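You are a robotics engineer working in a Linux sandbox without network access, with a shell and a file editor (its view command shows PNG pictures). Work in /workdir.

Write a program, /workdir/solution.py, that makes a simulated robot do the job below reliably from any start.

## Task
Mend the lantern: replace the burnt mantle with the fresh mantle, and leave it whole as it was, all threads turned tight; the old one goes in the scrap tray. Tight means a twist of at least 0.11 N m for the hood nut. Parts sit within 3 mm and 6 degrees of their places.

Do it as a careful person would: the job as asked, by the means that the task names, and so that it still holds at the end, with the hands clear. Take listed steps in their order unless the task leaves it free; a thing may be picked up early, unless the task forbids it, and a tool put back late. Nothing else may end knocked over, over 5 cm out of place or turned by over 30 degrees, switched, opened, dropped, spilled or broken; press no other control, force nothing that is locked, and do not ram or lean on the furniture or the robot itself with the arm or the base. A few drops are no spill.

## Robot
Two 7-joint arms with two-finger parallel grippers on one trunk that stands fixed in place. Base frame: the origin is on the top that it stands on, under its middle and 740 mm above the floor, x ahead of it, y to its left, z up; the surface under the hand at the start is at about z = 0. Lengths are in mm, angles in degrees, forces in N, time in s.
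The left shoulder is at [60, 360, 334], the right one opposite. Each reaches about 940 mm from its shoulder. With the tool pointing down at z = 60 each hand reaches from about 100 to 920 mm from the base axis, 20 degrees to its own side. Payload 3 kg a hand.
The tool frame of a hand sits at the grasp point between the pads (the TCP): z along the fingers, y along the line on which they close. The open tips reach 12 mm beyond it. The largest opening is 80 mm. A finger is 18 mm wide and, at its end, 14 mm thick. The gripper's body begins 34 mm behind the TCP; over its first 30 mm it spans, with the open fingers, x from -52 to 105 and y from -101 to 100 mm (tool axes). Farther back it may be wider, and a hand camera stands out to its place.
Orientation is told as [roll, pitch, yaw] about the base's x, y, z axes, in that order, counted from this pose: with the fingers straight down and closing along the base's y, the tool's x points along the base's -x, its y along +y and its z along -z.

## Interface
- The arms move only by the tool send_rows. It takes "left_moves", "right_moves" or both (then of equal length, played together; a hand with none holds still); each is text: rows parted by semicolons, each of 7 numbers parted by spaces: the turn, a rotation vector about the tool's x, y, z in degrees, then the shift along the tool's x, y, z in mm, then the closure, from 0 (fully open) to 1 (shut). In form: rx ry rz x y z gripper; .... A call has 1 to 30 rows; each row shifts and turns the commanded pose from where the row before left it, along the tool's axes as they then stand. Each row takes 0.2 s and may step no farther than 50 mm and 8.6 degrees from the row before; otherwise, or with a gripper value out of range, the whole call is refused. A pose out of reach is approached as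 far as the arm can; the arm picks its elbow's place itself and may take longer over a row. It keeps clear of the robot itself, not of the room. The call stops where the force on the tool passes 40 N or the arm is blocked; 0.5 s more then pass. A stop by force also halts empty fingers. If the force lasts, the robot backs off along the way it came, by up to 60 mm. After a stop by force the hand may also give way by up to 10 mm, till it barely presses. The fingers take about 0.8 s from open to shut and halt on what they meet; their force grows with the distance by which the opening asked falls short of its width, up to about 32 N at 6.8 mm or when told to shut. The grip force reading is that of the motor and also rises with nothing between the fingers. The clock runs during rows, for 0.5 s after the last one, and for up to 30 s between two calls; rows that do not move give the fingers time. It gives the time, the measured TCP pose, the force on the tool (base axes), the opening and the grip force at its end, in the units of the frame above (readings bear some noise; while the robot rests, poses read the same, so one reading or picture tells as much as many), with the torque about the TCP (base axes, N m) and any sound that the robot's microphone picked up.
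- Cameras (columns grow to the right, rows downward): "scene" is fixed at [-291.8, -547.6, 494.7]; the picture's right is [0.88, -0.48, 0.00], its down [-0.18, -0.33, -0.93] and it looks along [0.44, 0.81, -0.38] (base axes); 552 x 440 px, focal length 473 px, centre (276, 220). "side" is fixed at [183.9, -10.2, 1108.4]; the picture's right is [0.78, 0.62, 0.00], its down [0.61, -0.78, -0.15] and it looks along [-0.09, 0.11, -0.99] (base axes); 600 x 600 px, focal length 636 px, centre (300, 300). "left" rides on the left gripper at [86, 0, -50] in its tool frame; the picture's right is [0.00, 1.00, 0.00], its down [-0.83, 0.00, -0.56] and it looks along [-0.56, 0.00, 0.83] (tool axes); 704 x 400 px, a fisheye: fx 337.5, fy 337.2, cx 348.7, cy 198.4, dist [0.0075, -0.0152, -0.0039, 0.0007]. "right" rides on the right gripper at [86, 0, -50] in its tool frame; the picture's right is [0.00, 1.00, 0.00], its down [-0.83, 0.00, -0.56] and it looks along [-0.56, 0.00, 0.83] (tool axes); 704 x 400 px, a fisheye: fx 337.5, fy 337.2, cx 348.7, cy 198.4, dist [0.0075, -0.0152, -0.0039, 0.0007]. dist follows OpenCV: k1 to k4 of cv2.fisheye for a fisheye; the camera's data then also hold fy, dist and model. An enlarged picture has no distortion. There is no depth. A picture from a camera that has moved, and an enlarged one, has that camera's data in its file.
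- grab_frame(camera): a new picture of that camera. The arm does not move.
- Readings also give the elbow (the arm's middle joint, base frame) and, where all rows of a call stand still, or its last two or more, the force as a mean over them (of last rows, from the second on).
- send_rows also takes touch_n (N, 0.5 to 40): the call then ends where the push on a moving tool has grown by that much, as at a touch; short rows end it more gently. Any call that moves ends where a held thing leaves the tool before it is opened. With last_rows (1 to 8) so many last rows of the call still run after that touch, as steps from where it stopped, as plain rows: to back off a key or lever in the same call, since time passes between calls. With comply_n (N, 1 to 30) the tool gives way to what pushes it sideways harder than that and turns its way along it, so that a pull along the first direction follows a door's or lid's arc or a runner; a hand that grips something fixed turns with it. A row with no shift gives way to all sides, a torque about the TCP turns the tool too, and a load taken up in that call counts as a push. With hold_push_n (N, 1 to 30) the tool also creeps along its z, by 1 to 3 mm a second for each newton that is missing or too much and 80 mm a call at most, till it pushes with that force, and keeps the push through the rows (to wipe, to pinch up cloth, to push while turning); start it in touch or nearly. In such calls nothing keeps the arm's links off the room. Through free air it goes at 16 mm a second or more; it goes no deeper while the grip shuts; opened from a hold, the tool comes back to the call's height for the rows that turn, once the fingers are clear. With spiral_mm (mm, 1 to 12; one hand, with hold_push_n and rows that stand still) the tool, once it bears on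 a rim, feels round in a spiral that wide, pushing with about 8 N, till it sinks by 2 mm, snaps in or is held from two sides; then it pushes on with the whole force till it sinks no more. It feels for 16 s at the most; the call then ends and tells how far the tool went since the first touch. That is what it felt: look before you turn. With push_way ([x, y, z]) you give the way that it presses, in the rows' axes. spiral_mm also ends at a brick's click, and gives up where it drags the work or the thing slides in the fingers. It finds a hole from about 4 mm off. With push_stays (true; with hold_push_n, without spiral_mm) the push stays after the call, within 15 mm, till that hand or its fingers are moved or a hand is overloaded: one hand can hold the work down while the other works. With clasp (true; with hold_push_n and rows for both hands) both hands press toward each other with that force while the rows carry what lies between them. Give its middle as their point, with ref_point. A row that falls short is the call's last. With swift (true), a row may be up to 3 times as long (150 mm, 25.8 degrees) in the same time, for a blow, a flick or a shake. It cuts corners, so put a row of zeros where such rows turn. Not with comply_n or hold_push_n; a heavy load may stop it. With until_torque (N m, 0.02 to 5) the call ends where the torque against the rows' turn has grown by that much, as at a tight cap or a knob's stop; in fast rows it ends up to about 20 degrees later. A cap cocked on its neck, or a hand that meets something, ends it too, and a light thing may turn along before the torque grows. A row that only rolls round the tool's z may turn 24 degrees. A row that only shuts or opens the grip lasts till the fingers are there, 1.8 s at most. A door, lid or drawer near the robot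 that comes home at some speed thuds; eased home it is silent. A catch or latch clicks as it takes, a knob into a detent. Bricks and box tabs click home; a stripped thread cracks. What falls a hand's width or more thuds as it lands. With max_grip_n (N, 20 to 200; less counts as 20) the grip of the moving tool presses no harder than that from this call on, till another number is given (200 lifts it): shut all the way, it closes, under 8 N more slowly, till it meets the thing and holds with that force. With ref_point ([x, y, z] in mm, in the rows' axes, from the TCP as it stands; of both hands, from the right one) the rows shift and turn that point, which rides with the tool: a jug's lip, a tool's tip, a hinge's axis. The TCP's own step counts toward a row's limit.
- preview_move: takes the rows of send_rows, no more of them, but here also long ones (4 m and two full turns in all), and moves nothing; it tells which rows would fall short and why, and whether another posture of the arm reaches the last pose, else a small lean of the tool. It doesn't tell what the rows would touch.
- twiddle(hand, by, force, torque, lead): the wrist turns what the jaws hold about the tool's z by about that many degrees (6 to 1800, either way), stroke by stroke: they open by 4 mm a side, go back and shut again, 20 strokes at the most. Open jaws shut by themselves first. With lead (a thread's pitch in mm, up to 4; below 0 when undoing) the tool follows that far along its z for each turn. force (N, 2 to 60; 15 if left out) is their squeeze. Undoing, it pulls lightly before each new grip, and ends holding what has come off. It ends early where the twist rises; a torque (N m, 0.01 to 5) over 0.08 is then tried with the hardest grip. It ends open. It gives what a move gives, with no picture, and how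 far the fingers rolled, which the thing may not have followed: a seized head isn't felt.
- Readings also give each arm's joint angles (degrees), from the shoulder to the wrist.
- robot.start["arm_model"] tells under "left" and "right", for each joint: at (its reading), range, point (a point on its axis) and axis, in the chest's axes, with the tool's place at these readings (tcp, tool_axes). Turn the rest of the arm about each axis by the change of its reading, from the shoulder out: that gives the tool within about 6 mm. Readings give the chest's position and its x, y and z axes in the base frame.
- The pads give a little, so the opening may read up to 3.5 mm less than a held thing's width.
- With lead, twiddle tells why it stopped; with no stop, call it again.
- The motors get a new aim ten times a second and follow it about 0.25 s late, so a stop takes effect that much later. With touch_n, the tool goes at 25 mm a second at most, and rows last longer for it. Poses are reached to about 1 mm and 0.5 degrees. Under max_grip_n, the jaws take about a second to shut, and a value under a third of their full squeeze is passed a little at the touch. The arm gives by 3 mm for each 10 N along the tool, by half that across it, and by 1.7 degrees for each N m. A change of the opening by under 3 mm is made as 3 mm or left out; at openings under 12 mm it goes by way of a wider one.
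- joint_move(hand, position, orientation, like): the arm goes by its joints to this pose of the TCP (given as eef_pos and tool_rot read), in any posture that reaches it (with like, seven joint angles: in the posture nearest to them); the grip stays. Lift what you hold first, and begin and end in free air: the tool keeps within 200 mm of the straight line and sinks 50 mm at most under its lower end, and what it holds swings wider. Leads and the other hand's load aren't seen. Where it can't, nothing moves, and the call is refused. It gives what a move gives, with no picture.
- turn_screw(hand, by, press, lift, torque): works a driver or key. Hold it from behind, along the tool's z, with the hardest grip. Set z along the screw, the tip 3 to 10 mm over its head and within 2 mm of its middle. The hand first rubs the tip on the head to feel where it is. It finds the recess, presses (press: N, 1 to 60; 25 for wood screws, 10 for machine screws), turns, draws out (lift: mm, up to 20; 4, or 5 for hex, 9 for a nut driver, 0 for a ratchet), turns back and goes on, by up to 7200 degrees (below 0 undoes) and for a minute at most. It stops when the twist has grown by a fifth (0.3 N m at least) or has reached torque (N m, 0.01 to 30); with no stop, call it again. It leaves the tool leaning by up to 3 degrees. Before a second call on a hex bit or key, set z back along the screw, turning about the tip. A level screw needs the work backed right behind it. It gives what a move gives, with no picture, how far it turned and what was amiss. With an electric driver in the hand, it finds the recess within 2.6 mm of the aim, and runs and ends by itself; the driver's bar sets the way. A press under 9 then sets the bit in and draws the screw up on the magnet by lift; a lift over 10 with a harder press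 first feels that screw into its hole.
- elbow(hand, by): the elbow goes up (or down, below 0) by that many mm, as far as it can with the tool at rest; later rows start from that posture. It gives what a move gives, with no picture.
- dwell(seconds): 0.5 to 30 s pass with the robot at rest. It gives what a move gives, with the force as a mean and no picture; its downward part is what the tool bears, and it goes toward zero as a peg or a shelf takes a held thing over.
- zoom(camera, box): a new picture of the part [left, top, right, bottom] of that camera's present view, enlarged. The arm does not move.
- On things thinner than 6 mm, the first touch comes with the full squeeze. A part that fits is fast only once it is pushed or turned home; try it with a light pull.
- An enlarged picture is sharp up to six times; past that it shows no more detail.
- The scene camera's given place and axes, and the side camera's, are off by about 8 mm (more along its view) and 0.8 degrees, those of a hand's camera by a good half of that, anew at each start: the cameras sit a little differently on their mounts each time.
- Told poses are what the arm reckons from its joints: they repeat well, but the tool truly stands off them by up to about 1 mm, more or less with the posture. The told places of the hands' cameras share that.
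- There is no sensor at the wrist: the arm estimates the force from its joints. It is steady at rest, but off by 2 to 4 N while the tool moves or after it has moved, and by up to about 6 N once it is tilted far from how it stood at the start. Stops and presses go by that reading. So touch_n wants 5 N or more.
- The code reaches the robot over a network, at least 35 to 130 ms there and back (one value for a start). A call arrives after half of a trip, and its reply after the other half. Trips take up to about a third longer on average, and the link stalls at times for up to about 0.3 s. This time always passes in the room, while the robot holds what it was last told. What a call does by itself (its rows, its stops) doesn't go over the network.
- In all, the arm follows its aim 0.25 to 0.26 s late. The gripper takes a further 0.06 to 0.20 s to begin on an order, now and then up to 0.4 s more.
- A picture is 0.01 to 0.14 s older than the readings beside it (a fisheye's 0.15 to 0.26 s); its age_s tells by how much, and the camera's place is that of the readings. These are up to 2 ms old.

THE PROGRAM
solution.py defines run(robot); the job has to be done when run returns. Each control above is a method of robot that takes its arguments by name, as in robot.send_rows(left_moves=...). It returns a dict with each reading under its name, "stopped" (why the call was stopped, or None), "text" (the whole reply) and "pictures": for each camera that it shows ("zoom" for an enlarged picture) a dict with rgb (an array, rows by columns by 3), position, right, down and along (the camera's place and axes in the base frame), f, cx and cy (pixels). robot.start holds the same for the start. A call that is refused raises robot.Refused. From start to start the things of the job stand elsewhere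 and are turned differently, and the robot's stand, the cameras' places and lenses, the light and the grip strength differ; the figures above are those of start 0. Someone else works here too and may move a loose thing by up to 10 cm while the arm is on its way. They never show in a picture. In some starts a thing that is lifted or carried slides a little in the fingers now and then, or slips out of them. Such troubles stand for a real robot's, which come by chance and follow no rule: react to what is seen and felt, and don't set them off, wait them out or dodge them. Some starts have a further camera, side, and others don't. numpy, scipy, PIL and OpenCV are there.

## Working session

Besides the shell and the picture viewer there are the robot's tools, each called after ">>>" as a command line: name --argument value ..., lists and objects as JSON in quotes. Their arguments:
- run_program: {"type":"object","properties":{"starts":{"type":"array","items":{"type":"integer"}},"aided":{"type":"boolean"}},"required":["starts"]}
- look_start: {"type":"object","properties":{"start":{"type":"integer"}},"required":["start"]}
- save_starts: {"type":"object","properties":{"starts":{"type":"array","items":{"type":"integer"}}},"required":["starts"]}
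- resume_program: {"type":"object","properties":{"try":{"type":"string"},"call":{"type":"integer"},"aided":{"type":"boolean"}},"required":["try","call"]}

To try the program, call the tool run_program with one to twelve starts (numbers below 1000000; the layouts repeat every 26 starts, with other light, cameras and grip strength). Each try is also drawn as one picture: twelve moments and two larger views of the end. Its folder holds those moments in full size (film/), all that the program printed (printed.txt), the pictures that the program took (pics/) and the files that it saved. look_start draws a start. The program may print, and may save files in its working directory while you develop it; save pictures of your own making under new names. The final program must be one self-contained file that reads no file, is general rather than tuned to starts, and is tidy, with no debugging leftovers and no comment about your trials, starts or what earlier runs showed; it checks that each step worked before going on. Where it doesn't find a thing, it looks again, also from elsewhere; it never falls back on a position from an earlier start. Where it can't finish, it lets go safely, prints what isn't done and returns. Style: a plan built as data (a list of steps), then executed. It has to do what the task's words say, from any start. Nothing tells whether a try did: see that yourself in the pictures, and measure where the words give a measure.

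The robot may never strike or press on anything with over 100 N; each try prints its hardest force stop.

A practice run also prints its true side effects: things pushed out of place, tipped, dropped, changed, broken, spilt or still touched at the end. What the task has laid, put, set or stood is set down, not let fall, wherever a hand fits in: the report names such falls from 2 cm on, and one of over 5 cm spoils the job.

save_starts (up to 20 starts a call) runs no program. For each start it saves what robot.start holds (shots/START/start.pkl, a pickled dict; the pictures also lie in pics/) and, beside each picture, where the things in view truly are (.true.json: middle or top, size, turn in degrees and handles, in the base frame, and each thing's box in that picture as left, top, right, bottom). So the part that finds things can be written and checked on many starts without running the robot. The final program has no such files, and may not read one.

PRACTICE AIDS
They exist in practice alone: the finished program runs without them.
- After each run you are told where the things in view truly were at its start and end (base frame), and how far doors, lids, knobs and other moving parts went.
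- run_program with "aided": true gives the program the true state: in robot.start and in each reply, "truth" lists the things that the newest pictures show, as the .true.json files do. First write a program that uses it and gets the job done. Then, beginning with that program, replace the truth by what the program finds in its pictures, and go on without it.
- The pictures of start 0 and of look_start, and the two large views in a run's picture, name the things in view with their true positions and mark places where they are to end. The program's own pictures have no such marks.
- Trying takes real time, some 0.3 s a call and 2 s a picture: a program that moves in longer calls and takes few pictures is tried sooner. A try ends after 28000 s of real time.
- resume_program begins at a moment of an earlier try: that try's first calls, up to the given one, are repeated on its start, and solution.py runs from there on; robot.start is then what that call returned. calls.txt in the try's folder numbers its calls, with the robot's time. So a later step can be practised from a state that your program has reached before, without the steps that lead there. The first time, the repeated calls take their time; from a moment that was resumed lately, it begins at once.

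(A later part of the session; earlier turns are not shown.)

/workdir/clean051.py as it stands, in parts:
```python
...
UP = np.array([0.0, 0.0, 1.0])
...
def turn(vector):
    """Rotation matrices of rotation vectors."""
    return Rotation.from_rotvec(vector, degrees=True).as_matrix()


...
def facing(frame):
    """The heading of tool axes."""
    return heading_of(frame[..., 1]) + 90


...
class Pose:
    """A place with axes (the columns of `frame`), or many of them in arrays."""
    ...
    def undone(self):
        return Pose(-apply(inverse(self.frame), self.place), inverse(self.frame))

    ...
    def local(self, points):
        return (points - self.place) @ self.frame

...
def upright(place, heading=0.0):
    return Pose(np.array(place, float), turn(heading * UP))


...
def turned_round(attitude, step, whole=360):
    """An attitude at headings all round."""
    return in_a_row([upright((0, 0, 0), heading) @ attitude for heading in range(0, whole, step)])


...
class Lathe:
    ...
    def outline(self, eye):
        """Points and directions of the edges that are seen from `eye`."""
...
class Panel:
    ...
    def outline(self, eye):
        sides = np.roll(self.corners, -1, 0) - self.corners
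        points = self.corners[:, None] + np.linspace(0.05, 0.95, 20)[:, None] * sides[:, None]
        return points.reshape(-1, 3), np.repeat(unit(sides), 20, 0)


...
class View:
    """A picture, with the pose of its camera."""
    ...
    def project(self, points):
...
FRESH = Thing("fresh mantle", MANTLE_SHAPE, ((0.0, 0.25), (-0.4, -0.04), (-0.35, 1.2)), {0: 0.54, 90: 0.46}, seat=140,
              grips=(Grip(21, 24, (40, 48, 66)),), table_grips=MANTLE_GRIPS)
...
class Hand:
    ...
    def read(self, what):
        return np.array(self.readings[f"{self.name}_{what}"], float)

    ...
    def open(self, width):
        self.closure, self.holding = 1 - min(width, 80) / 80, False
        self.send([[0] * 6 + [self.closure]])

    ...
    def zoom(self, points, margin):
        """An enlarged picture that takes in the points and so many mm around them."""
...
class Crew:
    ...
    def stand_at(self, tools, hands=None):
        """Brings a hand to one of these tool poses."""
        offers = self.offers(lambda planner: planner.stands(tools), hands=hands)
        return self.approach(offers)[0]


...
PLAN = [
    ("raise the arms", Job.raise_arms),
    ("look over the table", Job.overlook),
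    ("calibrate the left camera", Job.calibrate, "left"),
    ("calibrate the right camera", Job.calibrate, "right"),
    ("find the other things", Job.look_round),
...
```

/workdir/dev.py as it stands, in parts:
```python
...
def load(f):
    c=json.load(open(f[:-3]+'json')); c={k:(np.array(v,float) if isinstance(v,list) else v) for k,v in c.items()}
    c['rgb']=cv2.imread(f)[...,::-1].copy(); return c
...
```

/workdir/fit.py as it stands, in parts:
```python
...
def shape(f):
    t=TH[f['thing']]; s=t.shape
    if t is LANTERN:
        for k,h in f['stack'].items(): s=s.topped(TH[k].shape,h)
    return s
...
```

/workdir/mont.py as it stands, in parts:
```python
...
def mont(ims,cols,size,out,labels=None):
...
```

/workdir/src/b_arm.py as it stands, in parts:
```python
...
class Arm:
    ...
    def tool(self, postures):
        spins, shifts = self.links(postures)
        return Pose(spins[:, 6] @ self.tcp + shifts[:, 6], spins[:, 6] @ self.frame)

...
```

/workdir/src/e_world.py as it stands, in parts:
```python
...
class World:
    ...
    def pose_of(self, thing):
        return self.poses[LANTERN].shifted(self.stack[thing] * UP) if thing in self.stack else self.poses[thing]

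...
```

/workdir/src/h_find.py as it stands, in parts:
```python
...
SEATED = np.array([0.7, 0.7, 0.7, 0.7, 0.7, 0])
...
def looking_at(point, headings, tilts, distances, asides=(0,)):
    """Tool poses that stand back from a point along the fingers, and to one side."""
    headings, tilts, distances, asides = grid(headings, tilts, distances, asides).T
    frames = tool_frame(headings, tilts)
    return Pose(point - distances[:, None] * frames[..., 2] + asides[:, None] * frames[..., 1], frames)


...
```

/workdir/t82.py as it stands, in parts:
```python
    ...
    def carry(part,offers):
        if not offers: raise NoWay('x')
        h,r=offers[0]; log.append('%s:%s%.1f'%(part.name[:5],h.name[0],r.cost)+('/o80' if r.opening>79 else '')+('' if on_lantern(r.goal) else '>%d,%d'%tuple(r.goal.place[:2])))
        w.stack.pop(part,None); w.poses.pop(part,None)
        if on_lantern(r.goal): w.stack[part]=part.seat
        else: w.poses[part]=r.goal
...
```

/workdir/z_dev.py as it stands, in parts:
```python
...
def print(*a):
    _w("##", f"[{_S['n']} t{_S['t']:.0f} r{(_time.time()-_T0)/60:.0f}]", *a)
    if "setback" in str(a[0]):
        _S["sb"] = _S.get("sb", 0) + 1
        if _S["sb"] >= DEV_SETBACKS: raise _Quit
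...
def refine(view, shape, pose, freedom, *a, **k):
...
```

```bash
cd /workdir && sed -n 260,510p src/i_job.py
```

```text
            raise Setback("the lantern is not quite where it was expected")
        grasp = hand.tool
        hand.shut(200)
        try:
            hand.move(grasp.shifted(11 * UP), stride=3)
            hand.move(hand.tool.shifted((place - route.source.place) * [1, 1, 0]), stride=6)
        finally:
            world.poses[LANTERN] = world.poses[LANTERN].shifted((hand.tool.place - grasp.place) * [1, 1, 0])
            if hand.holding:
                hand.sink(grasp.place[2])
            hand.open(route.opening)
        hand.move(route.back_from(world.poses[LANTERN]), stride=12)
        self.finder.confirm(hand, LANTERN)

    # ------------------------------------------------------------------------ turning the nut

    def face_nut(self):
        """Brings an open hand over the nut; gives it with its route and the stroke that it has room for."""
        for stroke in STROKES:
            with suppress(NoWay):
                return *self.crew.approach(self.twists(stroke), lambda r: [r.back_from(r.source)] + [
                    rolled(r.source @ r.hold, share * stroke) for share in (0, -0.5, 0, 0.5)]), stroke
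        raise NoWay("neither hand has room to turn the nut")

    def grip_nut(self, hand, route, stroke):
        """Grips the nut with the hand rolled back by half of a stroke."""
        grasp = rolled(self.world.pose_of(NUT) @ route.hold, -stroke / 2)
        hand.roll(turn_vector((hand.tool.undone() @ grasp).frame)[2])
        hand.move(grasp, stride=12)
        hand.shut(200)
        if abs(hand.read("grip_width") - route.width) > 5:
            raise Setback("the fingers did not close on the nut")

    def turn_nut(self, hand, angle):
        hand.roll(angle, hold_push_n=PUSH)
        self.unwound -= angle / 360
        self.world.stack[NUT] = NUT.seat + np.clip(self.unwound, 0, NUT.thread)

    def release_nut(self, hand, route):
        hand.open(route.opening)
        hand.move(hand.tool.shifted(4.5 * UP))

    def check_nut(self, hand, route):
        """Draws back to look at the nut; its height corrects the count of turns if the two differ much."""
        back = route.back_from(self.world.pose_of(NUT))
        hand.move(hand.tool.shifted((back.place - hand.tool.place) * UP), back, stride=15)
        rise = self.finder.nut_rise(hand)
        if abs(rise - np.clip(self.unwound, 0, NUT.thread)) > 1.9:
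            self.unwound = rise

    def wind(self, hand, route, stroke, goal):
        """Turns the nut till it is `goal` turns from its seat."""
        for _ in range(8):
            self.check_nut(hand, route)
            angle = (self.unwound - goal) * 360
            if abs(angle) < 20:
                return
            count = int(np.ceil(abs(angle) / stroke))
            for _ in range(min(count, 960 // stroke)):
                self.grip_nut(hand, route, angle / count)
                self.turn_nut(hand, angle / count)
                self.release_nut(hand, route)
        raise Setback("the nut does not follow its thread")

    def twist_met(self, twists):
        """By how much the twist has risen, if that is enough. Readings are rough, so more is asked the earlier they come."""
        needed = TIGHT * np.interp(self.unwound, (-0.3, -0.15, 0.2), (1, 1.5, 2.5))
        rise = np.mean(twists[-14:]) - np.median(twists[:-16]) if len(twists) > 25 else 0
        return rise if rise > needed else None

    # ------------------------------------------------------------------------ the steps

    def draw_in(self, hand):
        """Draws a hand in towards its shoulder. Behind a twig of the hedge it feels along for the twig's end."""
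        dodges = cycle(DODGES)
        aside, up = next(dodges)
        for _ in range(50):
            outward = (hand.tool.place - hand.arm.base) * [1, 1, 0]
            way = unit(outward)
            if norm(outward) < 410 or hand.grope(400 * way - outward):
                return
            hand.grope(8 * way)
            step = 35 * (aside * np.cross(UP, way) + up * UP)
            if hand.tool.place[2] + step[2] < 330 or not hand.grope(step):
                aside, up = next(dodges)
        raise Setback(f"the {hand.name} hand is caught on something")

    def raise_arms(self):
        """Draws the hands in and then up, never farther out than they stand."""
        for hand in self.crew.hands:
            self.draw_in(hand)
        for hand in self.crew.hands:
            hand.move(hand.arm.tool(hand.arm.tall[None])[0].shifted(-60 * UP))
            hand.swing(hand.arm.tall)

    def overlook(self):
        self.finder.overlook()
        self.finder.need(LANTERN)

    def calibrate(self, name):
        self.finder.need(LANTERN)
        self.finder.calibrate(next(hand for hand in self.crew.hands if hand.name == name))

    def look_round(self):
        self.finder.look_round()

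    def note_stand(self):
        here = self.world.poses[LANTERN].place
        self.stands.append((here, self.world.lantern_room(here)))

    def clear_way(self):
        """Makes sure, while the table is still empty, that the nut can be turned and the fresh mantle put on."""
        def routes():
            with self.world.supposing(stack={}):
                return self.offers(FRESH, *self.seats(FRESH))

        if not self.twists():
            self.make_room(self.twists)
        self.bring(FRESH, routes, routes, directly=False)

    def unscrew(self):
        self.finder.need(LANTERN)
        self.wind(*self.face_nut(), NUT.thread + 2.3)

    def take_off(self, part):
        self.bring(part, lambda: self.offers(part, *self.spots(part)), lambda: not on_lantern(self.world.pose_of(part)))

    def scrap(self, part):
        def in_tray():
            pose = self.world.pose_of(part)
            return not on_lantern(pose) and self.world.inside(TRAY, part.middle(pose))

        self.finder.need(TRAY)
        self.bring(part, lambda: self.scrappings(part), in_tray)

    def put_on(self, part):
        self.bring(part, lambda: self.fittings(part), lambda: part in self.world.stack)

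    def tighten(self):
        """Winds the nut down to a turn from its seat, and then feels the twist in small steps."""
        self.finder.need(LANTERN)
        hand, route, stroke = self.face_nut()
        self.unwound = min(self.unwound, NUT.thread)
        self.wind(hand, route, stroke, 1)
        twists, met = [], None
        while not met and self.unwound > -1.3:
            self.grip_nut(hand, route, STROKES[-1])
            for _ in range(8):
                self.turn_nut(hand, STROKES[-1] / 8)
                twists.append(-hand.read("moment") @ hand.tool.axis)
                if met := self.twist_met(twists):
                    break
            self.release_nut(hand, route)
        self.unwound = 0.0
        self.check_nut(hand, route)
        if self.unwound or not met:
            raise Setback("the nut is not tight")
        print(f"  its twist rose by {met:.2f} N m")

    def put_lantern_back(self):
        """Takes the lantern straight back to where it first stood, or else by way of its later stands."""
        world = self.world
        for _ in range(6):
            here = world.poses[LANTERN].place
            if norm(here - self.stands[0][0]) < 20:
                return
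            places = [place + short * unit(here - place) for place, room in self.stands for short in (0, 20, 35)
                      if world.lantern_room(place) > min(LANTERN_ROOM, room - 6) and norm(here - place) > short + 8]
            places = (place for place in places if world.lantern_can_go(place, here, LANTERN_ROOM) and self.lantern_moves(place))
            if (place := next(places, None)) is None:
                break
            self.shift_lantern(place)
        if norm(world.poses[LANTERN].place - self.stands[0][0]) > 45:
            raise Setback("the lantern is not back in its place")

    def recover(self):
        """After a setback: sets down what is still held, frees the hands and looks for what is lost."""
        self.crew.shun()
        if self.load and self.load[0].holding:
            self.set_aside(*self.load)
        self.let_go()
        for thing in (LANTERN, TRAY, *SMALL_THINGS):
            if thing in self.world.lost:
                self.finder.need(thing)

    def let_go(self):
        """Opens the hands, lowering first what they still hold, and draws them back from the work."""
        if self.load:
            (hand, part, _), self.load = self.load, None
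            self.world.poses[part] = upright(self.world.supported(hand.tool.place))
            self.world.lost.add(part)
        for hand in self.crew.hands:
            if hand.holding:
                hand.grope(-hand.tool.place[2] * UP)
            if hand.closure == 1:
                hand.open(hand.read("grip_width") + 12)
            if hand.tool.place[2] < 250:
                hand.grope(-45 * hand.tool.axis)

    def withdraw(self):
        self.crew.withdraw()


PLAN = [
    ("raise the arms", Job.raise_arms),
    ("look over the table", Job.overlook),
    ("calibrate the left camera", Job.calibrate, "left"),
    ("calibrate the right camera", Job.calibrate, "right"),
    ("find the other things", Job.look_round),
    ("note where the lantern stands", Job.note_stand),
    ("clear the way for the fresh mantle", Job.clear_way),
    ("unscrew the nut", Job.unscrew),
    ("take off the nut", Job.take_off, NUT),
    ("take off the hood", Job.take_off, HOOD),
    ("take off the guard", Job.take_off, GUARD),
    ("take off the globe", Job.take_off, GLOBE),
    ("put the burnt mantle in the scrap tray", Job.scrap, BURNT),
    ("put on the fresh mantle", Job.put_on, FRESH),
    ("put on the globe", Job.put_on, GLOBE),
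    ("put on the guard", Job.put_on, GUARD),
    ("put on the hood", Job.put_on, HOOD),
    ("put on the nut", Job.put_on, NUT),
    ("tighten the nut", Job.tighten),
    ("put the lantern back where it stood", Job.put_lantern_back),
    ("withdraw the hands", Job.withdraw),
]
RETRIES = 7


def attempt(action, *arguments):
    """Tells whether an action went through. A picture that leaves nothing to reckon with is a setback too."""
    try:
        action(*arguments)
    except (Setback, LookupError, ValueError) as setback:
        print(f"  setback: {setback}")
        return False
    return True


def run(robot):
    job = Job(robot)
    for number, (what, step, *arguments) in enumerate(PLAN):
        print(what)
        if not any((first or attempt(job.recover)) and attempt(step, job, *arguments) for first in [True] + [False] * RETRIES):
            attempt(job.let_go)
            attempt(job.withdraw)
            print("not done:", "; ".join(entry[0] for entry in PLAN[number:]))
            return
    print("the lantern is mended")
```

```bash
cd /workdir && cat z_res.py; cat mk.sh; cat mont.py; ls runs/053_start2636 runs/053_start2636/pics | head -60; cat runs/053_start2636/printed.txt | head -40
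```

```text
_MODEL = {'left': {'at': [39.6, 4.53, 4.56, 100.13, -0.36, 75.33, 44.27], 'range': [[-164.0, 164.0], [-99.0, 99.0], [-164.0, 164.0], [6.0, 174.0], [-164.0, 164.0], [-33.0, 179.0], [-209.0, 119.0]], 'point': [[60.0, 360.0, 0.0], [60.0, 360.0, 0.0], [79.2, 344.1, 315.0], [138.2, 286.8, 308.6], [419.7, 13.4, 291.3], [419.7, 13.4, 291.3], [482.8, -48.0, 184.3]], 'axis': [[0.0, 0.0, -1.0], [0.6374, 0.7705, 0.0], [-0.0608, 0.0503, -0.9969], [0.6965, 0.7176, -0.0063], [-0.6932, 0.675, 0.2529], [0.6976, 0.7165, -0.0001], [-0.0002, 0.0003, 1.0]], 'slides': [False, False, False, False, False, False, False], 'tcp': [482.8, -48.0, 84.3], 'tool_axes': [[-1.0, -0.0006, -0.0002], [-0.0006, 1.0, -0.0003], [0.0002, -0.0003, -1.0]]}, 'right': {'at': [-23.27, -44.45, -2.39, 149.63, -1.85, 74.94, -24.46], 'range': [[-164.0, 164.0], [-99.0, 99.0], [-164.0, 164.0], [6.0, 174.0], [-164.0, 164.0], [-33.0, 179.0], [-209.0, 119.0]], 'point': [[60.0, -360.0, 0.0], [60.0, -360.0, 0.0], [-143.3, -272.6, 225.6], [-90.6, -299.0, 283.3], [265.2, -464.0, 262.2], [265.2, -464.0, 262.2], [345.0, -500.6, 155.0]], 'axis': [[0.0, 0.0, 1.0], [0.395, 0.9187, 0.0], [-0.6433, 0.2766, 0.7139], [0.422, 0.9061, 0.0292], [0.878, -0.4005, -0.2622], [0.4145, 0.91, -0.0019], [-0.003, -0.0007, -1.0]], 'slides': [False, False, False, False, False, False, False], 'tcp': [344.7, -500.6, 55.0], 'tool_axes': [[-1.0, 0.0005, 0.003], [0.0005, 1.0, -0.0007], [-0.003, -0.0007, -1.0]]}}
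_run3 = run
def run(robot):
    st = dict(robot.start); st["arm_model"] = _MODEL
    st["pictures"] = {c: robot.grab_frame(camera=c)["pictures"][c] for c in ("left", "right")}
    class R:
        start = st
        def __getattr__(self, n): return getattr(robot, n)
    _run3(R())
def _mended(job):
    job.world.stack = {(FRESH if p is BURNT else p): h for p, h in job.world.stack.items()}
    job.world.poses.pop(FRESH, None)
def _views(job):
    w = job.world; seat = w.pose_of(FRESH)
    for h in range(0, 360, 45):
        with suppress(Setback):
            hand = job.crew.stand_at(looking_at(seat.place + 120 * UP, [h], (-8, -15), [0]) @ upright((115, 0, 0)))
            view = hand.zoom(seat.carry(FRESH.rims), 20)
            _S.setdefault("side", []).append(dict(h=h, picture=view.picture, camera=(view.camera.place, view.camera.frame), seat=seat.place))
    _pickle.dump(_S["side"], open("side.pkl", "wb"))
cd /workdir; (cat src/*.py; cat z_dev.py; echo "DEV_STEPS = ${1:-0}; DEV_SETBACKS = ${2:-99}"; echo "$3") > solution.py; python3 -c "exec(open('/workdir/solution.py').read().replace('open(\"log.txt\"','open(\"/tmp/log.txt\"'))" && echo ok
import pickle,sys,cv2,numpy as np
def mont(ims,cols,size,out,labels=None):
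    rows=(len(ims)+cols-1)//cols
    W,H=size
    o=np.zeros((rows*H,cols*W,3),np.uint8)
    for i,im in enumerate(ims):
        s=min(W/im.shape[1],H/im.shape[0])
        r=cv2.resize(im,None,fx=s,fy=s,interpolation=cv2.INTER_AREA if s<1 else cv2.INTER_CUBIC)[:H,:W].copy()
        if labels: cv2.putText(r,str(labels[i]),(5,20),0,0.7,(0,255,255),2)
        o[i//cols*H:i//cols*H+r.shape[0],i%cols*W:i%cols*W+r.shape[1]]=r
    cv2.imwrite(out,o)
if __name__=='__main__':
    cam=sys.argv[1]; ss=[int(x) for x in sys.argv[2:]]
    ims=[pickle.load(open(f'shots/{s}/start.pkl','rb'))['pictures'][cam]['rgb'][...,::-1] for s in ss]
    mont(ims,3,(600,600) if cam=='side' else (552,440),f'v/m_{cam}_{ss[0]}.png',ss)
runs/053_start2636:
calls.txt
film
film.png
fits.pkl
log.txt
pics
printed.txt
side.pkl
solution.py

runs/053_start2636/pics:
747_left.json
747_left.png
748_right.json
748_right.png
760_left.json
760_left.png
761_zoom.json
761_zoom.png
762_zoom.json
762_zoom.png
763_zoom.json
763_zoom.png
764_zoom.json
764_zoom.png
765_zoom.json
765_zoom.png
766_zoom.json
766_zoom.png
767_zoom.json
767_zoom.png
768_zoom.json
768_zoom.png
771_left.json
771_left.png
772_zoom.json
772_zoom.png
773_zoom.json
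773_zoom.png
774_zoom.json
774_zoom.png
775_zoom.json
775_zoom.png
777_left.json
777_left.png
778_zoom.json
778_zoom.png
779_zoom.json
779_zoom.png
780_zoom.json
780_zoom.png
781_zoom.json
781_zoom.png
783_right.json
783_right.png
784_zoom.json
784_zoom.png
786_right.json
786_right.png
setbacks 0 ## [108 t1229 r3] the lantern is mended
```

```bash
cd /workdir && cat > t83.py <<'EOF'
import pickle, glob, numpy as np, cv2, time
from mont import mont
src=''.join(open(f).read() for f in sorted(glob.glob('src/*.py')))
exec(src)
S=pickle.load(open('runs/053_start2636/side.pkl','rb'))
ims=[];labels=[]
for s in S:
    view=View(s['picture'],Pose(*s['camera']))
    seat=upright(s['seat']); pivot=upright(34*UP)
    t=time.time()
    leans = Pose(np.zeros(3), turn([0, 23, 0])) @ pivot.undone()
    fits=[refine(view, FRESH.shape, pose, 2 * SEATED) for pose in [seat, *seat @ pivot @ turned_round(leans, 30)]]
    sc=np.array([f[1] for f in fits])
    print(s['h'], sc.round(2), 'ratio', (sc[1:].max()/sc[0]).round(2), round(time.time()-t,1))
    im=np.ascontiguousarray(s['picture']['rgb'][...,::-1]).copy()
    for (pose,_),col in ((fits[0],(0,255,0)),(fits[1+np.argmax(sc[1:])],(0,0,255))):
        pts,_=FRESH.shape.outline(pose.local(view.camera.place))
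        for p in view.project(pose.carry(pts)): cv2.circle(im,tuple(int(v) for v in p),2,col,-1)
    ims.append(im);labels.append(s['h'])
mont(ims,4,(390,390),'v/side.png',labels)
EOF
python3 t83.py; cat z_dev.py
```

```text
0 [0.14 0.06 0.09 0.06 0.08 0.11 0.45 0.46 0.43 0.16 0.15 0.11 0.09] ratio 3.31 1.5
45 [0.16 0.11 0.1  0.09 0.09 0.08 0.09 0.12 0.45 0.42 0.18 0.14 0.1 ] ratio 2.8 1.4
90 [0.21 0.1  0.11 0.06 0.08 0.11 0.08 0.08 0.13 0.23 0.38 0.13 0.12] ratio 1.86 1.4
135 [0.09 0.03 0.07 0.08 0.07 0.06 0.15 0.12 0.11 0.15 0.16 0.03 0.07] ratio 1.72 1.4
315 [0.13 0.05 0.07 0.06 0.12 0.42 0.41 0.45 0.1  0.13 0.13 0.06 0.07] ratio 3.54 1.7


# ---- dev only
import pickle as _pickle, time as _time, traceback as _tb
_log = open("log.txt", "w"); _S = {"n": 0, "truth": {}, "t": 0.0, "fits": []}
def _w(*a):
    _log.write(" ".join(str(x) for x in a) + "\n"); _log.flush()
def _f(v, d=1):
    return "(" + ",".join(f"{x:.{d}f}" for x in np.ravel(v)) + ")"
def print(*a):
    _w("##", f"[{_S['n']} t{_S['t']:.0f} r{(_time.time()-_T0)/60:.0f}]", *a)
    if "setback" in str(a[0]):
        _S["sb"] = _S.get("sb", 0) + 1
        if _S["sb"] >= DEV_SETBACKS: raise _Quit
class _Quit(Exception): pass
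_T0 = _time.time()
_call = Hand.call
def _logged(self, control, **k):
    _S["n"] += 1
    try:
        r = _call(self, control, **k)
    except Setback as e:
        _w(_S["n"], self.name, control, "REFUSED", e); raise
    _S["t"] = r.get("time", _S["t"])
    if "truth" in r:
        tr = r["truth"]
        _S["truth"] = {t["name"]: t for t in (tr if isinstance(tr, list) else tr.get("things", []))}
    if control == "preview_move" and "every row" not in r["text"]:
        _S.setdefault("short", []).append(dict(hand=self.name, q=self.posture, other=_S["job"].crew.other(self).posture, rows=k[self.name + "_moves"], text=r["text"]))
    if control in ("zoom", "grab_frame"):
        _w(_S["n"], self.name, control, k.get("box", ""))
    elif control == "preview_move":
        _w(_S["n"], self.name, control, r["text"][:200].replace("\n", " "))
    else:
        rows = k.get(self.name + "_moves", "")
        _w(_S["n"], self.name, control[:5], f"t{_S['t']:.0f}", "r%d" % (rows.count(";") + 1), {a: b for a, b in k.items() if a in ("touch_n", "hold_push_n", "max_grip_n")} or "",
           _f(self.tool.place), "h%.0f t%.0f" % (facing(self.tool.frame) % 360, np.degrees(np.arccos(np.clip(-self.tool.axis[2], -1, 1)))), "F", _f(self.read("force")), "M", _f(self.read("moment"), 2),
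           "w%.1f" % self.read("grip_width"), "q", _f(self.posture, 0), r["stopped"] or "", *[l for l in r["text"].split("\n") if "sound" in l.lower() or "heard" in l.lower()])
    return r
Hand.call = _logged
_NAMES = {"hood": "lantern hood", "guard": "globe guard", "globe": "lantern globe"}
_refine = refine
def refine(view, shape, pose, freedom, *a, **k):
    out, score = _refine(view, shape, pose, freedom, *a, **k)
    thing = next((t for t in (NUT, HOOD, GUARD, GLOBE, FRESH, TRAY, BLOCK, LEAFLET) if t.shape is shape), LANTERN)
    names = ["fresh mantle", "burnt mantle"] if thing is FRESH else [_NAMES.get(thing.name, thing.name)]
    mid = out.place + out.axis * shape.height / 2
    tr = [_S["truth"][n] for n in names if n in _S["truth"]]
    tr = min(tr, key=lambda t: norm(np.array(t["centre"]) - mid)) if tr else None
    if len(k.get("blurs", "xxx")) > 2: _w("   fit", _S["n"], thing.name, "foot", _f(out.place), "ax", _f(out.axis, 2), "yaw%.0f" % heading_of(out.frame[:, 0]), "moved", _f(out.place - pose.place), "score %.2f" % score,
       ("ERR " + _f(mid - tr["centre"]) + " tilt%s" % tr.get("tilt")) if tr else "")
    _S["fits"].append(dict(n=_S["n"], thing=thing.name, pose=(out.place, out.frame), start=(pose.place, pose.frame), score=score, camera=(view.camera.place, view.camera.frame),
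                           stack={p.name: h for p, h in _S["job"].world.stack.items()}, truth=_S["truth"], freedom=freedom, args=a))
    return out, score
_cal = Finder.calibrate
def _calibrate(self, hand):
    _cal(self, hand); _w("## camera error", hand.name, _f(hand.camera_error.place), _f(turn_vector(hand.camera_error.frame), 2), "lantern", _f(self.world.poses[LANTERN].place))
Finder.calibrate = _calibrate
_ph = World.place_hedge
def _place_hedge(self, views):
    _ph(self, views); _w("## hedge", [("%.0f" % h.gaps(self.poses[LANTERN].place + 300 * UP), "%.0f" % heading_of(h.pose.frame[:, 0])) for h in self.hedge] if LANTERN in self.poses else "no lantern")
World.place_hedge = _place_hedge
_init = Job.__init__
def _jobinit(self, robot):
    _init(self, robot); _S["job"] = self
Job.__init__ = _jobinit
_approach = Crew.approach
def _appr(self, offers, *a):
    hand, route = _approach(self, offers, *a)
    tool = route.source @ route.hold
    _w("   route", hand.name, "of", len(offers), "cost %.2f" % route.cost, "src", _f(route.source.place, 0), "goal", _f(route.goal.place, 0), "open %.0f" % route.opening, "h%.0f t%.0f" % (facing(tool.frame) % 360, np.degrees(np.arccos(np.clip(-tool.axis[2], -1, 1)))), "lift", route.lift)
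    return hand, route
Crew.approach = _appr
_run = run
def run(robot):
    import builtins
    if DEV_STEPS: del PLAN[DEV_STEPS:]
    try:
        _run(robot)
    except _Quit: pass
    except Exception:
        _w("## CRASH", _tb.format_exc()); builtins.print(_tb.format_exc()[-500:])
    finally:
        w = _S["job"].world
        _w("## world", {t.name: _f(p.place) for t, p in w.poses.items()}, {t.name: h for t, h in w.stack.items()}, "cpu %.0f" % _time.process_time())
        _pickle.dump(dict(fits=_S["fits"], short=_S.get("short", []), stack={t.name: h for t, h in w.stack.items()}, bare=w.bare, aside=w.uncharted.aside, poses={t.name: (p.place, p.frame) for t, p in w.poses.items()}), open("fits.pkl", "wb"))
        _log.close()
        lines = [l for l in open("log.txt") if l.startswith("##")]
        builtins.print("setbacks", sum("setback" in l for l in lines), lines[-2][:150])
DEV_DROPS = {}
_deliver = Job.deliver
def _dropping(self, hand, part, route):
    key = (part.name, "on" if on_lantern(route.goal) else "off")
    if key in DEV_DROPS and (on_lantern(route.goal) or on_lantern(route.source)):
        lifted, *halts = route.transit()
        hand.move(lifted, stride=12)
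        hand.move(*halts[:-1], stride=25)
        hand.move(hand.tool.towards(halts[-1], DEV_DROPS.pop(key)), stride=25)
        hand.open(route.opening); hand.closure = 1; hand.send([[0] * 6 + [1]]) 
        _w("## INJECTED drop of", part.name, _f(hand.tool.place))
        raise Setback("injected drop")
    _deliver(self, hand, part, route)
Job.deliver = _dropping
DEV_PICK = []
_run2 = run
def run(robot):
    if DEV_PICK:
        k = int(abs(np.sum(robot.start["pictures"]["left"]["rgb"][100:110, 300:310].astype(int))))
        DEV_DROPS.update(DEV_PICK[k % len(DEV_PICK)]); _w("## drops", DEV_DROPS)
    _run2(robot)
_take = Job.take
def _taking(self, part, offers, moves):
    out = _take(self, part, offers, moves)
    if out[0] is None: _w("## replan of", part.name)
    return out
Job.take = _taking
```

View /workdir/v/side.png

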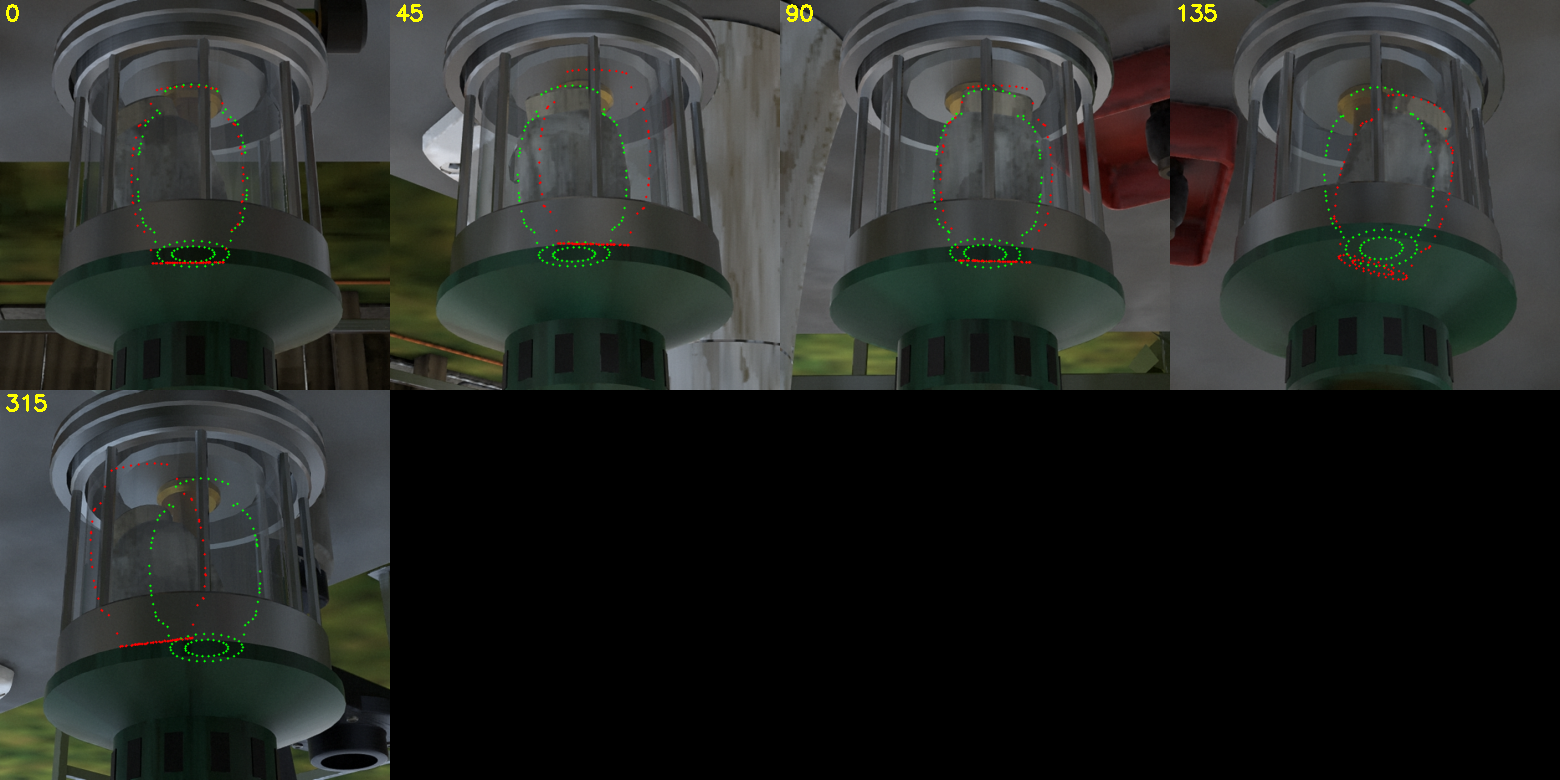

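```bash
cd /workdir && ./mk.sh 0 6 "$(cat z_res.py; echo 'PLAN[6:] = [("m", _mended), *PLAN[7:12], ("take off the fresh mantle", Job.take_off, FRESH), *PLAN[13:19], ("views", _views), *PLAN[19:]]')" && tail -3 solution.py
```

```text
ok
            _S.setdefault("side", []).append(dict(h=h, picture=view.picture, camera=(view.camera.place, view.camera.frame), seat=seat.place))
    _pickle.dump(_S["side"], open("side.pkl", "wb"))
PLAN[6:] = [("m", _mended), *PLAN[7:12], ("take off the fresh mantle", Job.take_off, FRESH), *PLAN[13:19], ("views", _views), *PLAN[19:]]
```

>>> resume_program --try "051_start2636" --call 688 --aided true

```text
start 2636: the program ran to its end; ended at 2395 s after 1051 calls; force stops 0; side effects: none; picture: runs/054_start2636/film.png
truly, at the start (base frame, mm): fresh mantle middle [139.0, 139.0, 19.0], turned 123.0 degrees; lantern globe middle [190.0, -150.0, 157.0], turned -90.0 degrees; globe guard middle [190.0, -150.0, 158.0], turned -90.0 degrees; lantern hood middle [190.0, -150.0, 198.0], turned -90.0 degrees; hood nut middle [190.0, -150.0, 216.0], turned -90.0 degrees; burnt mantle middle [190.0, -150.0, 159.0], turned -90.0 degrees; scrap tray inside top [282.0, -407.0, 4.0], turned -58.0 degrees; leaflet middle [559.0, 97.0, 133.0], turned -93.0 degrees
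truly, at the end (base frame, mm): fresh mantle middle [197.0, -143.0, 161.0], turned 123.0 degrees; lantern globe middle [230.0, 149.0, 28.0], turned -91.0 degrees; globe guard middle [380.0, -151.0, 29.0], turned -154.0 degrees; lantern hood middle [289.0, 59.0, 11.0], turned -89.0 degrees; hood nut middle [320.0, -30.0, 7.0], turned 42.0 degrees; burnt mantle middle [295.0, -399.0, 23.0], turned -60.0 degrees; scrap tray inside top [282.0, -407.0, 4.0], turned -58.0 degrees; scrap tray middle [282.0, -407.0, 15.0], turned -58.0 degrees; lantern base middle [210.0, -154.0, 113.0], turned -110.0 degrees
setbacks 6 ## [1049 t2387 r33]   setback: the fresh mantle was not found
```

```bash
cd /workdir; cp clean051.py solution.py; grep -n '^##' runs/054_start2636/log.txt | cut -c1-200; cat lg.sh
```

```text
1:## [0 t0 r0] raise the arms
12:## [10 t1055 r0] look over the table
59:## hedge [('353', '-0')]
60:## [39 t1117 r2] calibrate the left camera
98:## camera error left (-3.5,0.6,4.2) (0.04,0.10,0.27) lantern (189.3,-150.4,0.0)
99:## [64 t1153 r2] calibrate the right camera
138:## camera error right (-0.2,-5.2,-9.2) (0.04,-0.03,0.02) lantern (189.2,-151.8,0.0)
139:## [90 t1193 r3] find the other things
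228:## [155 t1237 r5] note where the lantern stands
229:## [155 t1237 r5] m
230:## [155 t1237 r5] unscrew the nut
422:## [335 t1499 r11] take off the nut
445:## [352 t1529 r12] take off the hood
469:## [370 t1559 r12] take off the guard
493:## [389 t1595 r13] take off the globe
515:## [406 t1628 r14] take off the fresh mantle
527:## [415 t1647 r14]   setback: the left arm stopped: stopped in row 6 (left hand): the held thing left the tool; the commanded pose is now the measured one
545:## replan of fresh mantle
553:## replan of fresh mantle
561:## [437 t1686 r15]   setback: the fresh mantle is not where it was expected
807:## [634 t1906 r21]   setback: the fresh mantle was not found
824:## [645 t1929 r21]   setback: the fresh mantle is not where it was expected
1089:## [854 t2162 r27]   setback: the fresh mantle was not found
1340:## [1049 t2387 r33]   setback: the fresh mantle was not found
1341:## world {'lantern': '(192.1,-148.4,-0.0)', 'leaflet': '(462.5,105.6,2.8)', 'scrap tray': '(282.8,-409.6,0.3)', 'mantle block': '(179.1,46.0,-0.4)', 'hood nut': '(320.1,-28.4,-0.2)', 'hood': '(28
# lg.sh run start from to [width]
awk -v a=$3 -v b=$4 '{ if ($1 ~ /^[0-9]+$/) n=$1; if (n>=a && n<=b) print }' runs/$1_start$2/log.txt | grep -v ' zoom ' | sed 's/send_ /s /; s/  */ /g' | cut -c1-${5:-200}
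```

View /workdir/runs/054_start2636/film.png

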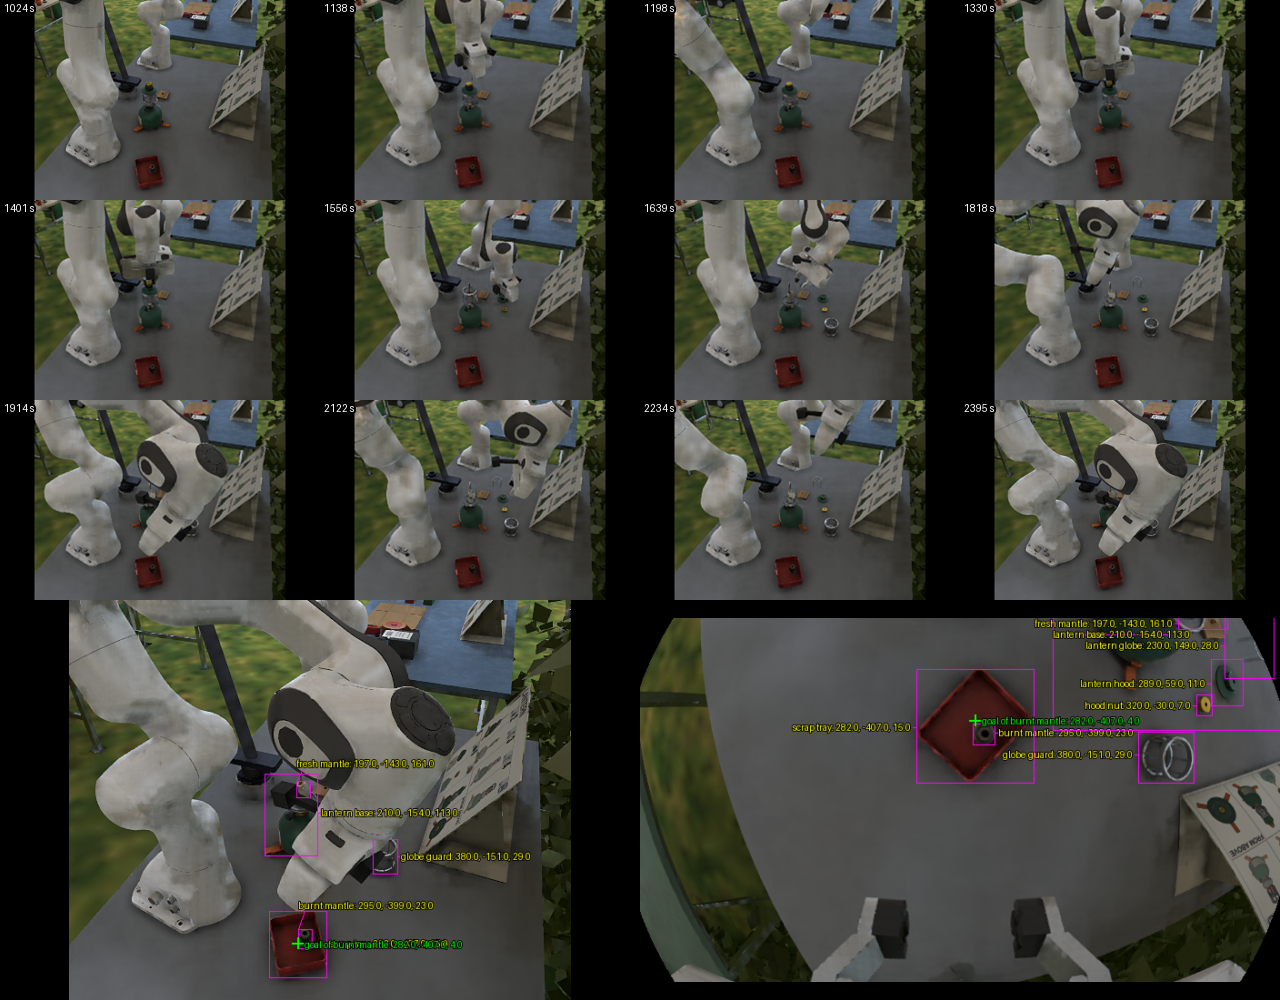

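```bash
cd /workdir && ./lg.sh 054 2636 406 440 210; python3 - <<'EOF'
import glob,cv2
from mont import mont
fs=sorted(glob.glob('runs/054_start2636/pics/*_zoom.png'),key=lambda f:int(f.split('/')[-1].split('_')[0]))
n=[int(f.split('/')[-1].split('_')[0]) for f in fs]
sel=[(f,k) for f,k in zip(fs,n) if 746+398<=k<=748+440]
print([k for _,k in sel])
mont([cv2.imread(f) for f,_ in sel][:12],4,(380,380),'v/lean.png',[k for _,k in sel])
EOF
```

```text
 fit 406 globe foot (229.0,150.3,-0.2) ax (0.00,0.00,1.00) yaw0 moved (-1.0,0.3,-0.2) score 0.62 ERR (-1.0,1.3,-0.7) tilt0
## [406 t1628 r14] take off the fresh mantle
407 right joint t1635 r1 (-65.1,-565.4,804.7) h59 t6 F (-0.8,-0.5,0.8) M (-0.04,-0.04,-0.15) w80.2 q (-115,-12,-4,48,-1,150,1) 
408 left joint t1637 r1 (222.3,-110.6,207.4) h230 t48 F (0.6,2.7,-2.4) M (-0.10,0.02,0.20) w63.5 q (70,2,-8,142,75,46,51) 
409 left s t1639 r1 (222.7,-110.1,207.4) h230 t48 F (-0.1,2.8,-1.7) M (-0.14,-0.01,0.26) w39.5 q (69,2,-8,142,76,46,50) 
410 left preview_move every row is in reach
 route left of 12 cost 4.26 src (190,-150,140) goal (380,30,0) open 40 h230 t48 lift 70.0
 fit 411 lantern foot (189.6,-149.5,-0.1) ax (0.00,0.00,1.00) yaw0 moved (-0.4,0.1,-0.1) score 0.38 
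412 left s t1640 r1 (222.8,-110.1,207.3) h230 t48 F (-0.1,2.6,-1.3) M (-0.12,-0.12,0.28) w39.5 q (69,2,-8,142,75,46,50) 
413 left s t1644 r14 {'touch_n': 8} (191.2,-148.2,163.1) h230 t48 F (0.7,1.1,0.7) M (0.12,-0.10,0.07) w39.5 q (72,11,-4,138,85,42,45) 
414 left s t1645 r1 {'max_grip_n': 20} (191.3,-148.6,164.6) h230 t48 F (2.2,-0.5,3.1) M (0.07,-0.18,0.04) w26.6 q (72,10,-4,137,85,42,46) 
415 left s t1647 r9 (190.8,-146.5,223.4) h230 t48 F (0.7,1.9,-0.8) M (-0.02,-0.08,0.16) w9.9 q (71,2,-4,139,77,42,55) stopped in row 6 (left hand): the held thing left the tool; the commanded pose is now the me
## [415 t1647 r14] setback: the left arm stopped: stopped in row 6 (left hand): the held thing left the tool; the commanded pose is now the measured one
416 left s t1648 r1 (190.7,-146.4,223.3) h230 t48 F (0.4,2.0,-0.4) M (0.02,-0.06,0.08) w22.0 q (71,2,-4,139,77,42,54) 
417 left s t1652 r19 {'touch_n': 7} (212.4,-120.6,253.6) h230 t48 F (0.7,1.8,-0.2) M (0.05,-0.08,0.00) w22.0 q (69,-4,-6,142,71,46,58) 
418 right joint t1654 r1 (-65.1,-565.3,804.7) h59 t6 F (-0.8,-0.5,0.7) M (-0.05,-0.04,-0.16) w80.2 q (-115,-12,-4,48,-1,150,1) 
419 left joint t1656 r1 (207.5,-149.5,302.6) h180 t15 F (0.0,0.2,-2.3) M (-0.06,-0.14,0.00) w22.0 q (70,2,-1,120,16,64,62) 
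 route left of 12 cost 0.12 src (208,-149,303) goal (208,-149,303) open 80 h180 t15 lift 0.0
 fit 420 lantern foot (191.2,-147.3,2.5) ax (0.00,0.00,1.00) yaw0 moved (-0.4,0.2,2.5) score 0.38 
 fit 422 fresh mantle foot (192.5,-147.4,135.5) ax (0.00,-0.02,1.00) yaw0 moved (1.3,0.9,-5.5) score 0.32 ERR (-4.5,-4.7,-6.5) tilt23
423 right joint t1664 r1 (-65.1,-565.4,804.7) h59 t6 F (-0.7,-0.4,0.9) M (-0.07,-0.04,-0.16) w80.2 q (-115,-12,-4,48,-1,150,1) 
424 left joint t1666 r1 (234.8,-164.4,208.2) h160 t41 F (1.0,2.8,-0.4) M (-0.10,-0.11,0.18) w22.0 q (50,28,15,100,20,84,37) 
425 left s t1667 r1 (234.5,-164.4,208.2) h160 t41 F (0.7,2.9,0.0) M (-0.12,-0.14,0.18) w39.9 q (50,28,14,100,20,84,37) 
426 left preview_move every row is in reach
 route left of 12 cost 3.94 src (192,-147,135) goal (320,150,0) open 40 h160 t41 lift 30.0
 fit 427 fresh mantle foot (187.6,-145.5,132.4) ax (0.10,-0.05,0.99) yaw0 moved (-3.8,1.9,-3.1) score 0.38 ERR (-7.5,-3.4,-9.7) tilt23
## replan of fresh mantle
428 right joint t1675 r1 (-65.2,-565.4,804.7) h59 t6 F (-1.1,-0.2,1.0) M (-0.03,-0.05,-0.07) w80.2 q (-115,-12,-4,48,-1,150,1) 
429 left joint t1677 r1 (236.4,-164.6,201.3) h160 t46 F (0.5,3.3,1.4) M (-0.18,-0.12,0.17) w39.9 q (67,31,-6,96,30,92,31) 
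430 left s t1678 r1 (236.6,-164.4,201.1) h160 t46 F (0.5,3.4,1.3) M (-0.19,-0.12,0.18) w39.9 q (67,31,-6,96,30,92,31) 
431 left preview_move every row is in reach
 route left of 12 cost 3.63 src (188,-146,132) goal (320,180,0) open 40 h160 t46 lift 70.0
 fit 432 fresh mantle foot (184.4,-144.7,127.1) ax (0.15,-0.06,0.99) yaw0 moved (-3.3,0.8,-5.3) score 0.34 ERR (-9.8,-2.8,-15.1) tilt23
## replan of fresh mantle
433 right joint t1684 r1 (-65.2,-565.4,804.7) h59 t6 F (-0.7,0.1,0.9) M (-0.08,0.05,-0.04) w80.2 q (-115,-12,-4,48,-1,150,1) 
434 left joint t1686 r1 (236.3,-164.5,193.4) h160 t49 F (1.7,2.2,-0.3) M (0.02,0.17,0.15) w39.9 q (62,33,-2,94,30,94,31) 
435 left s t1686 r1 (236.3,-164.3,193.0) h160 t49 F (1.4,2.4,-0.5) M (0.01,0.16,0.13) w39.9 q (62,33,-2,94,30,94,31) 
436 left preview_move every row is in reach
 route left of 12 cost 4.92 src (184,-145,127) goal (320,180,0) open 40 h160 t49 lift 70.0
 fit 437 fresh mantle foot (182.4,-144.5,127.7) ax (0.19,-0.06,0.98) yaw0 moved (-2.0,0.2,0.5) score 0.29 ERR (-11.1,-2.6,-14.7) tilt23
## [437 t1686 r15] setback: the fresh mantle is not where it was expected
438 left s t1692 r19 {'touch_n': 7} (269.1,-176.6,222.7) h160 t49 F (-0.1,2.0,1.8) M (-0.25,-0.33,0.01) w39.9 q (60,36,-2,85,29,100,32) 
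439 right joint t1693 r1 (-65.1,-565.4,804.7) h59 t6 F (-0.7,0.1,0.9) M (-0.07,0.05,-0.02) w80.2 q (-115,-12,-4,48,-1,150,1) 
440 left joint t1695 r1 (208.9,-147.2,302.4) h180 t15 F (1.1,2.2,-1.1) M (-0.23,-0.11,0.12) w39.9 q (68,2,1,121,16,64,62) 
 route left of 12 cost 0.12 src (209,-147,303) goal (209,-147,303) open 80 h180 t15 lift 0.0
[1145, 1149, 1156, 1162, 1168, 1177, 1178, 1179, 1184]
```

```bash
cd /workdir && cat > z_views.py <<'EOF'
def _views(job):
    w = job.world; seat = w.pose_of(FRESH)
    heads = list(range(0, 360, 20))
    for _ in range(3):
        with suppress(Setback):
            hand = job.crew.stand_at(looking_at(seat.place + 120 * UP, heads, (-8, -15), [0]) @ upright((115, 0, 0)))
            h = facing(hand.tool.frame) % 360
            heads = [k for k in heads if abs((k - h + 180) % 360 - 180) > 45]
            view = hand.zoom(seat.carry(FRESH.rims), 20)
            _S.setdefault("side", []).append(dict(h=h, picture=view.picture, camera=(view.camera.place, view.camera.frame), seat=seat.place))
    _pickle.dump(_S.get("side", []), open("side.pkl", "wb"))
PLAN.insert(-1, ("views", _views))
EOF
./mk.sh 0 99 "$(cat z_views.py)"
```

```text
ok
```

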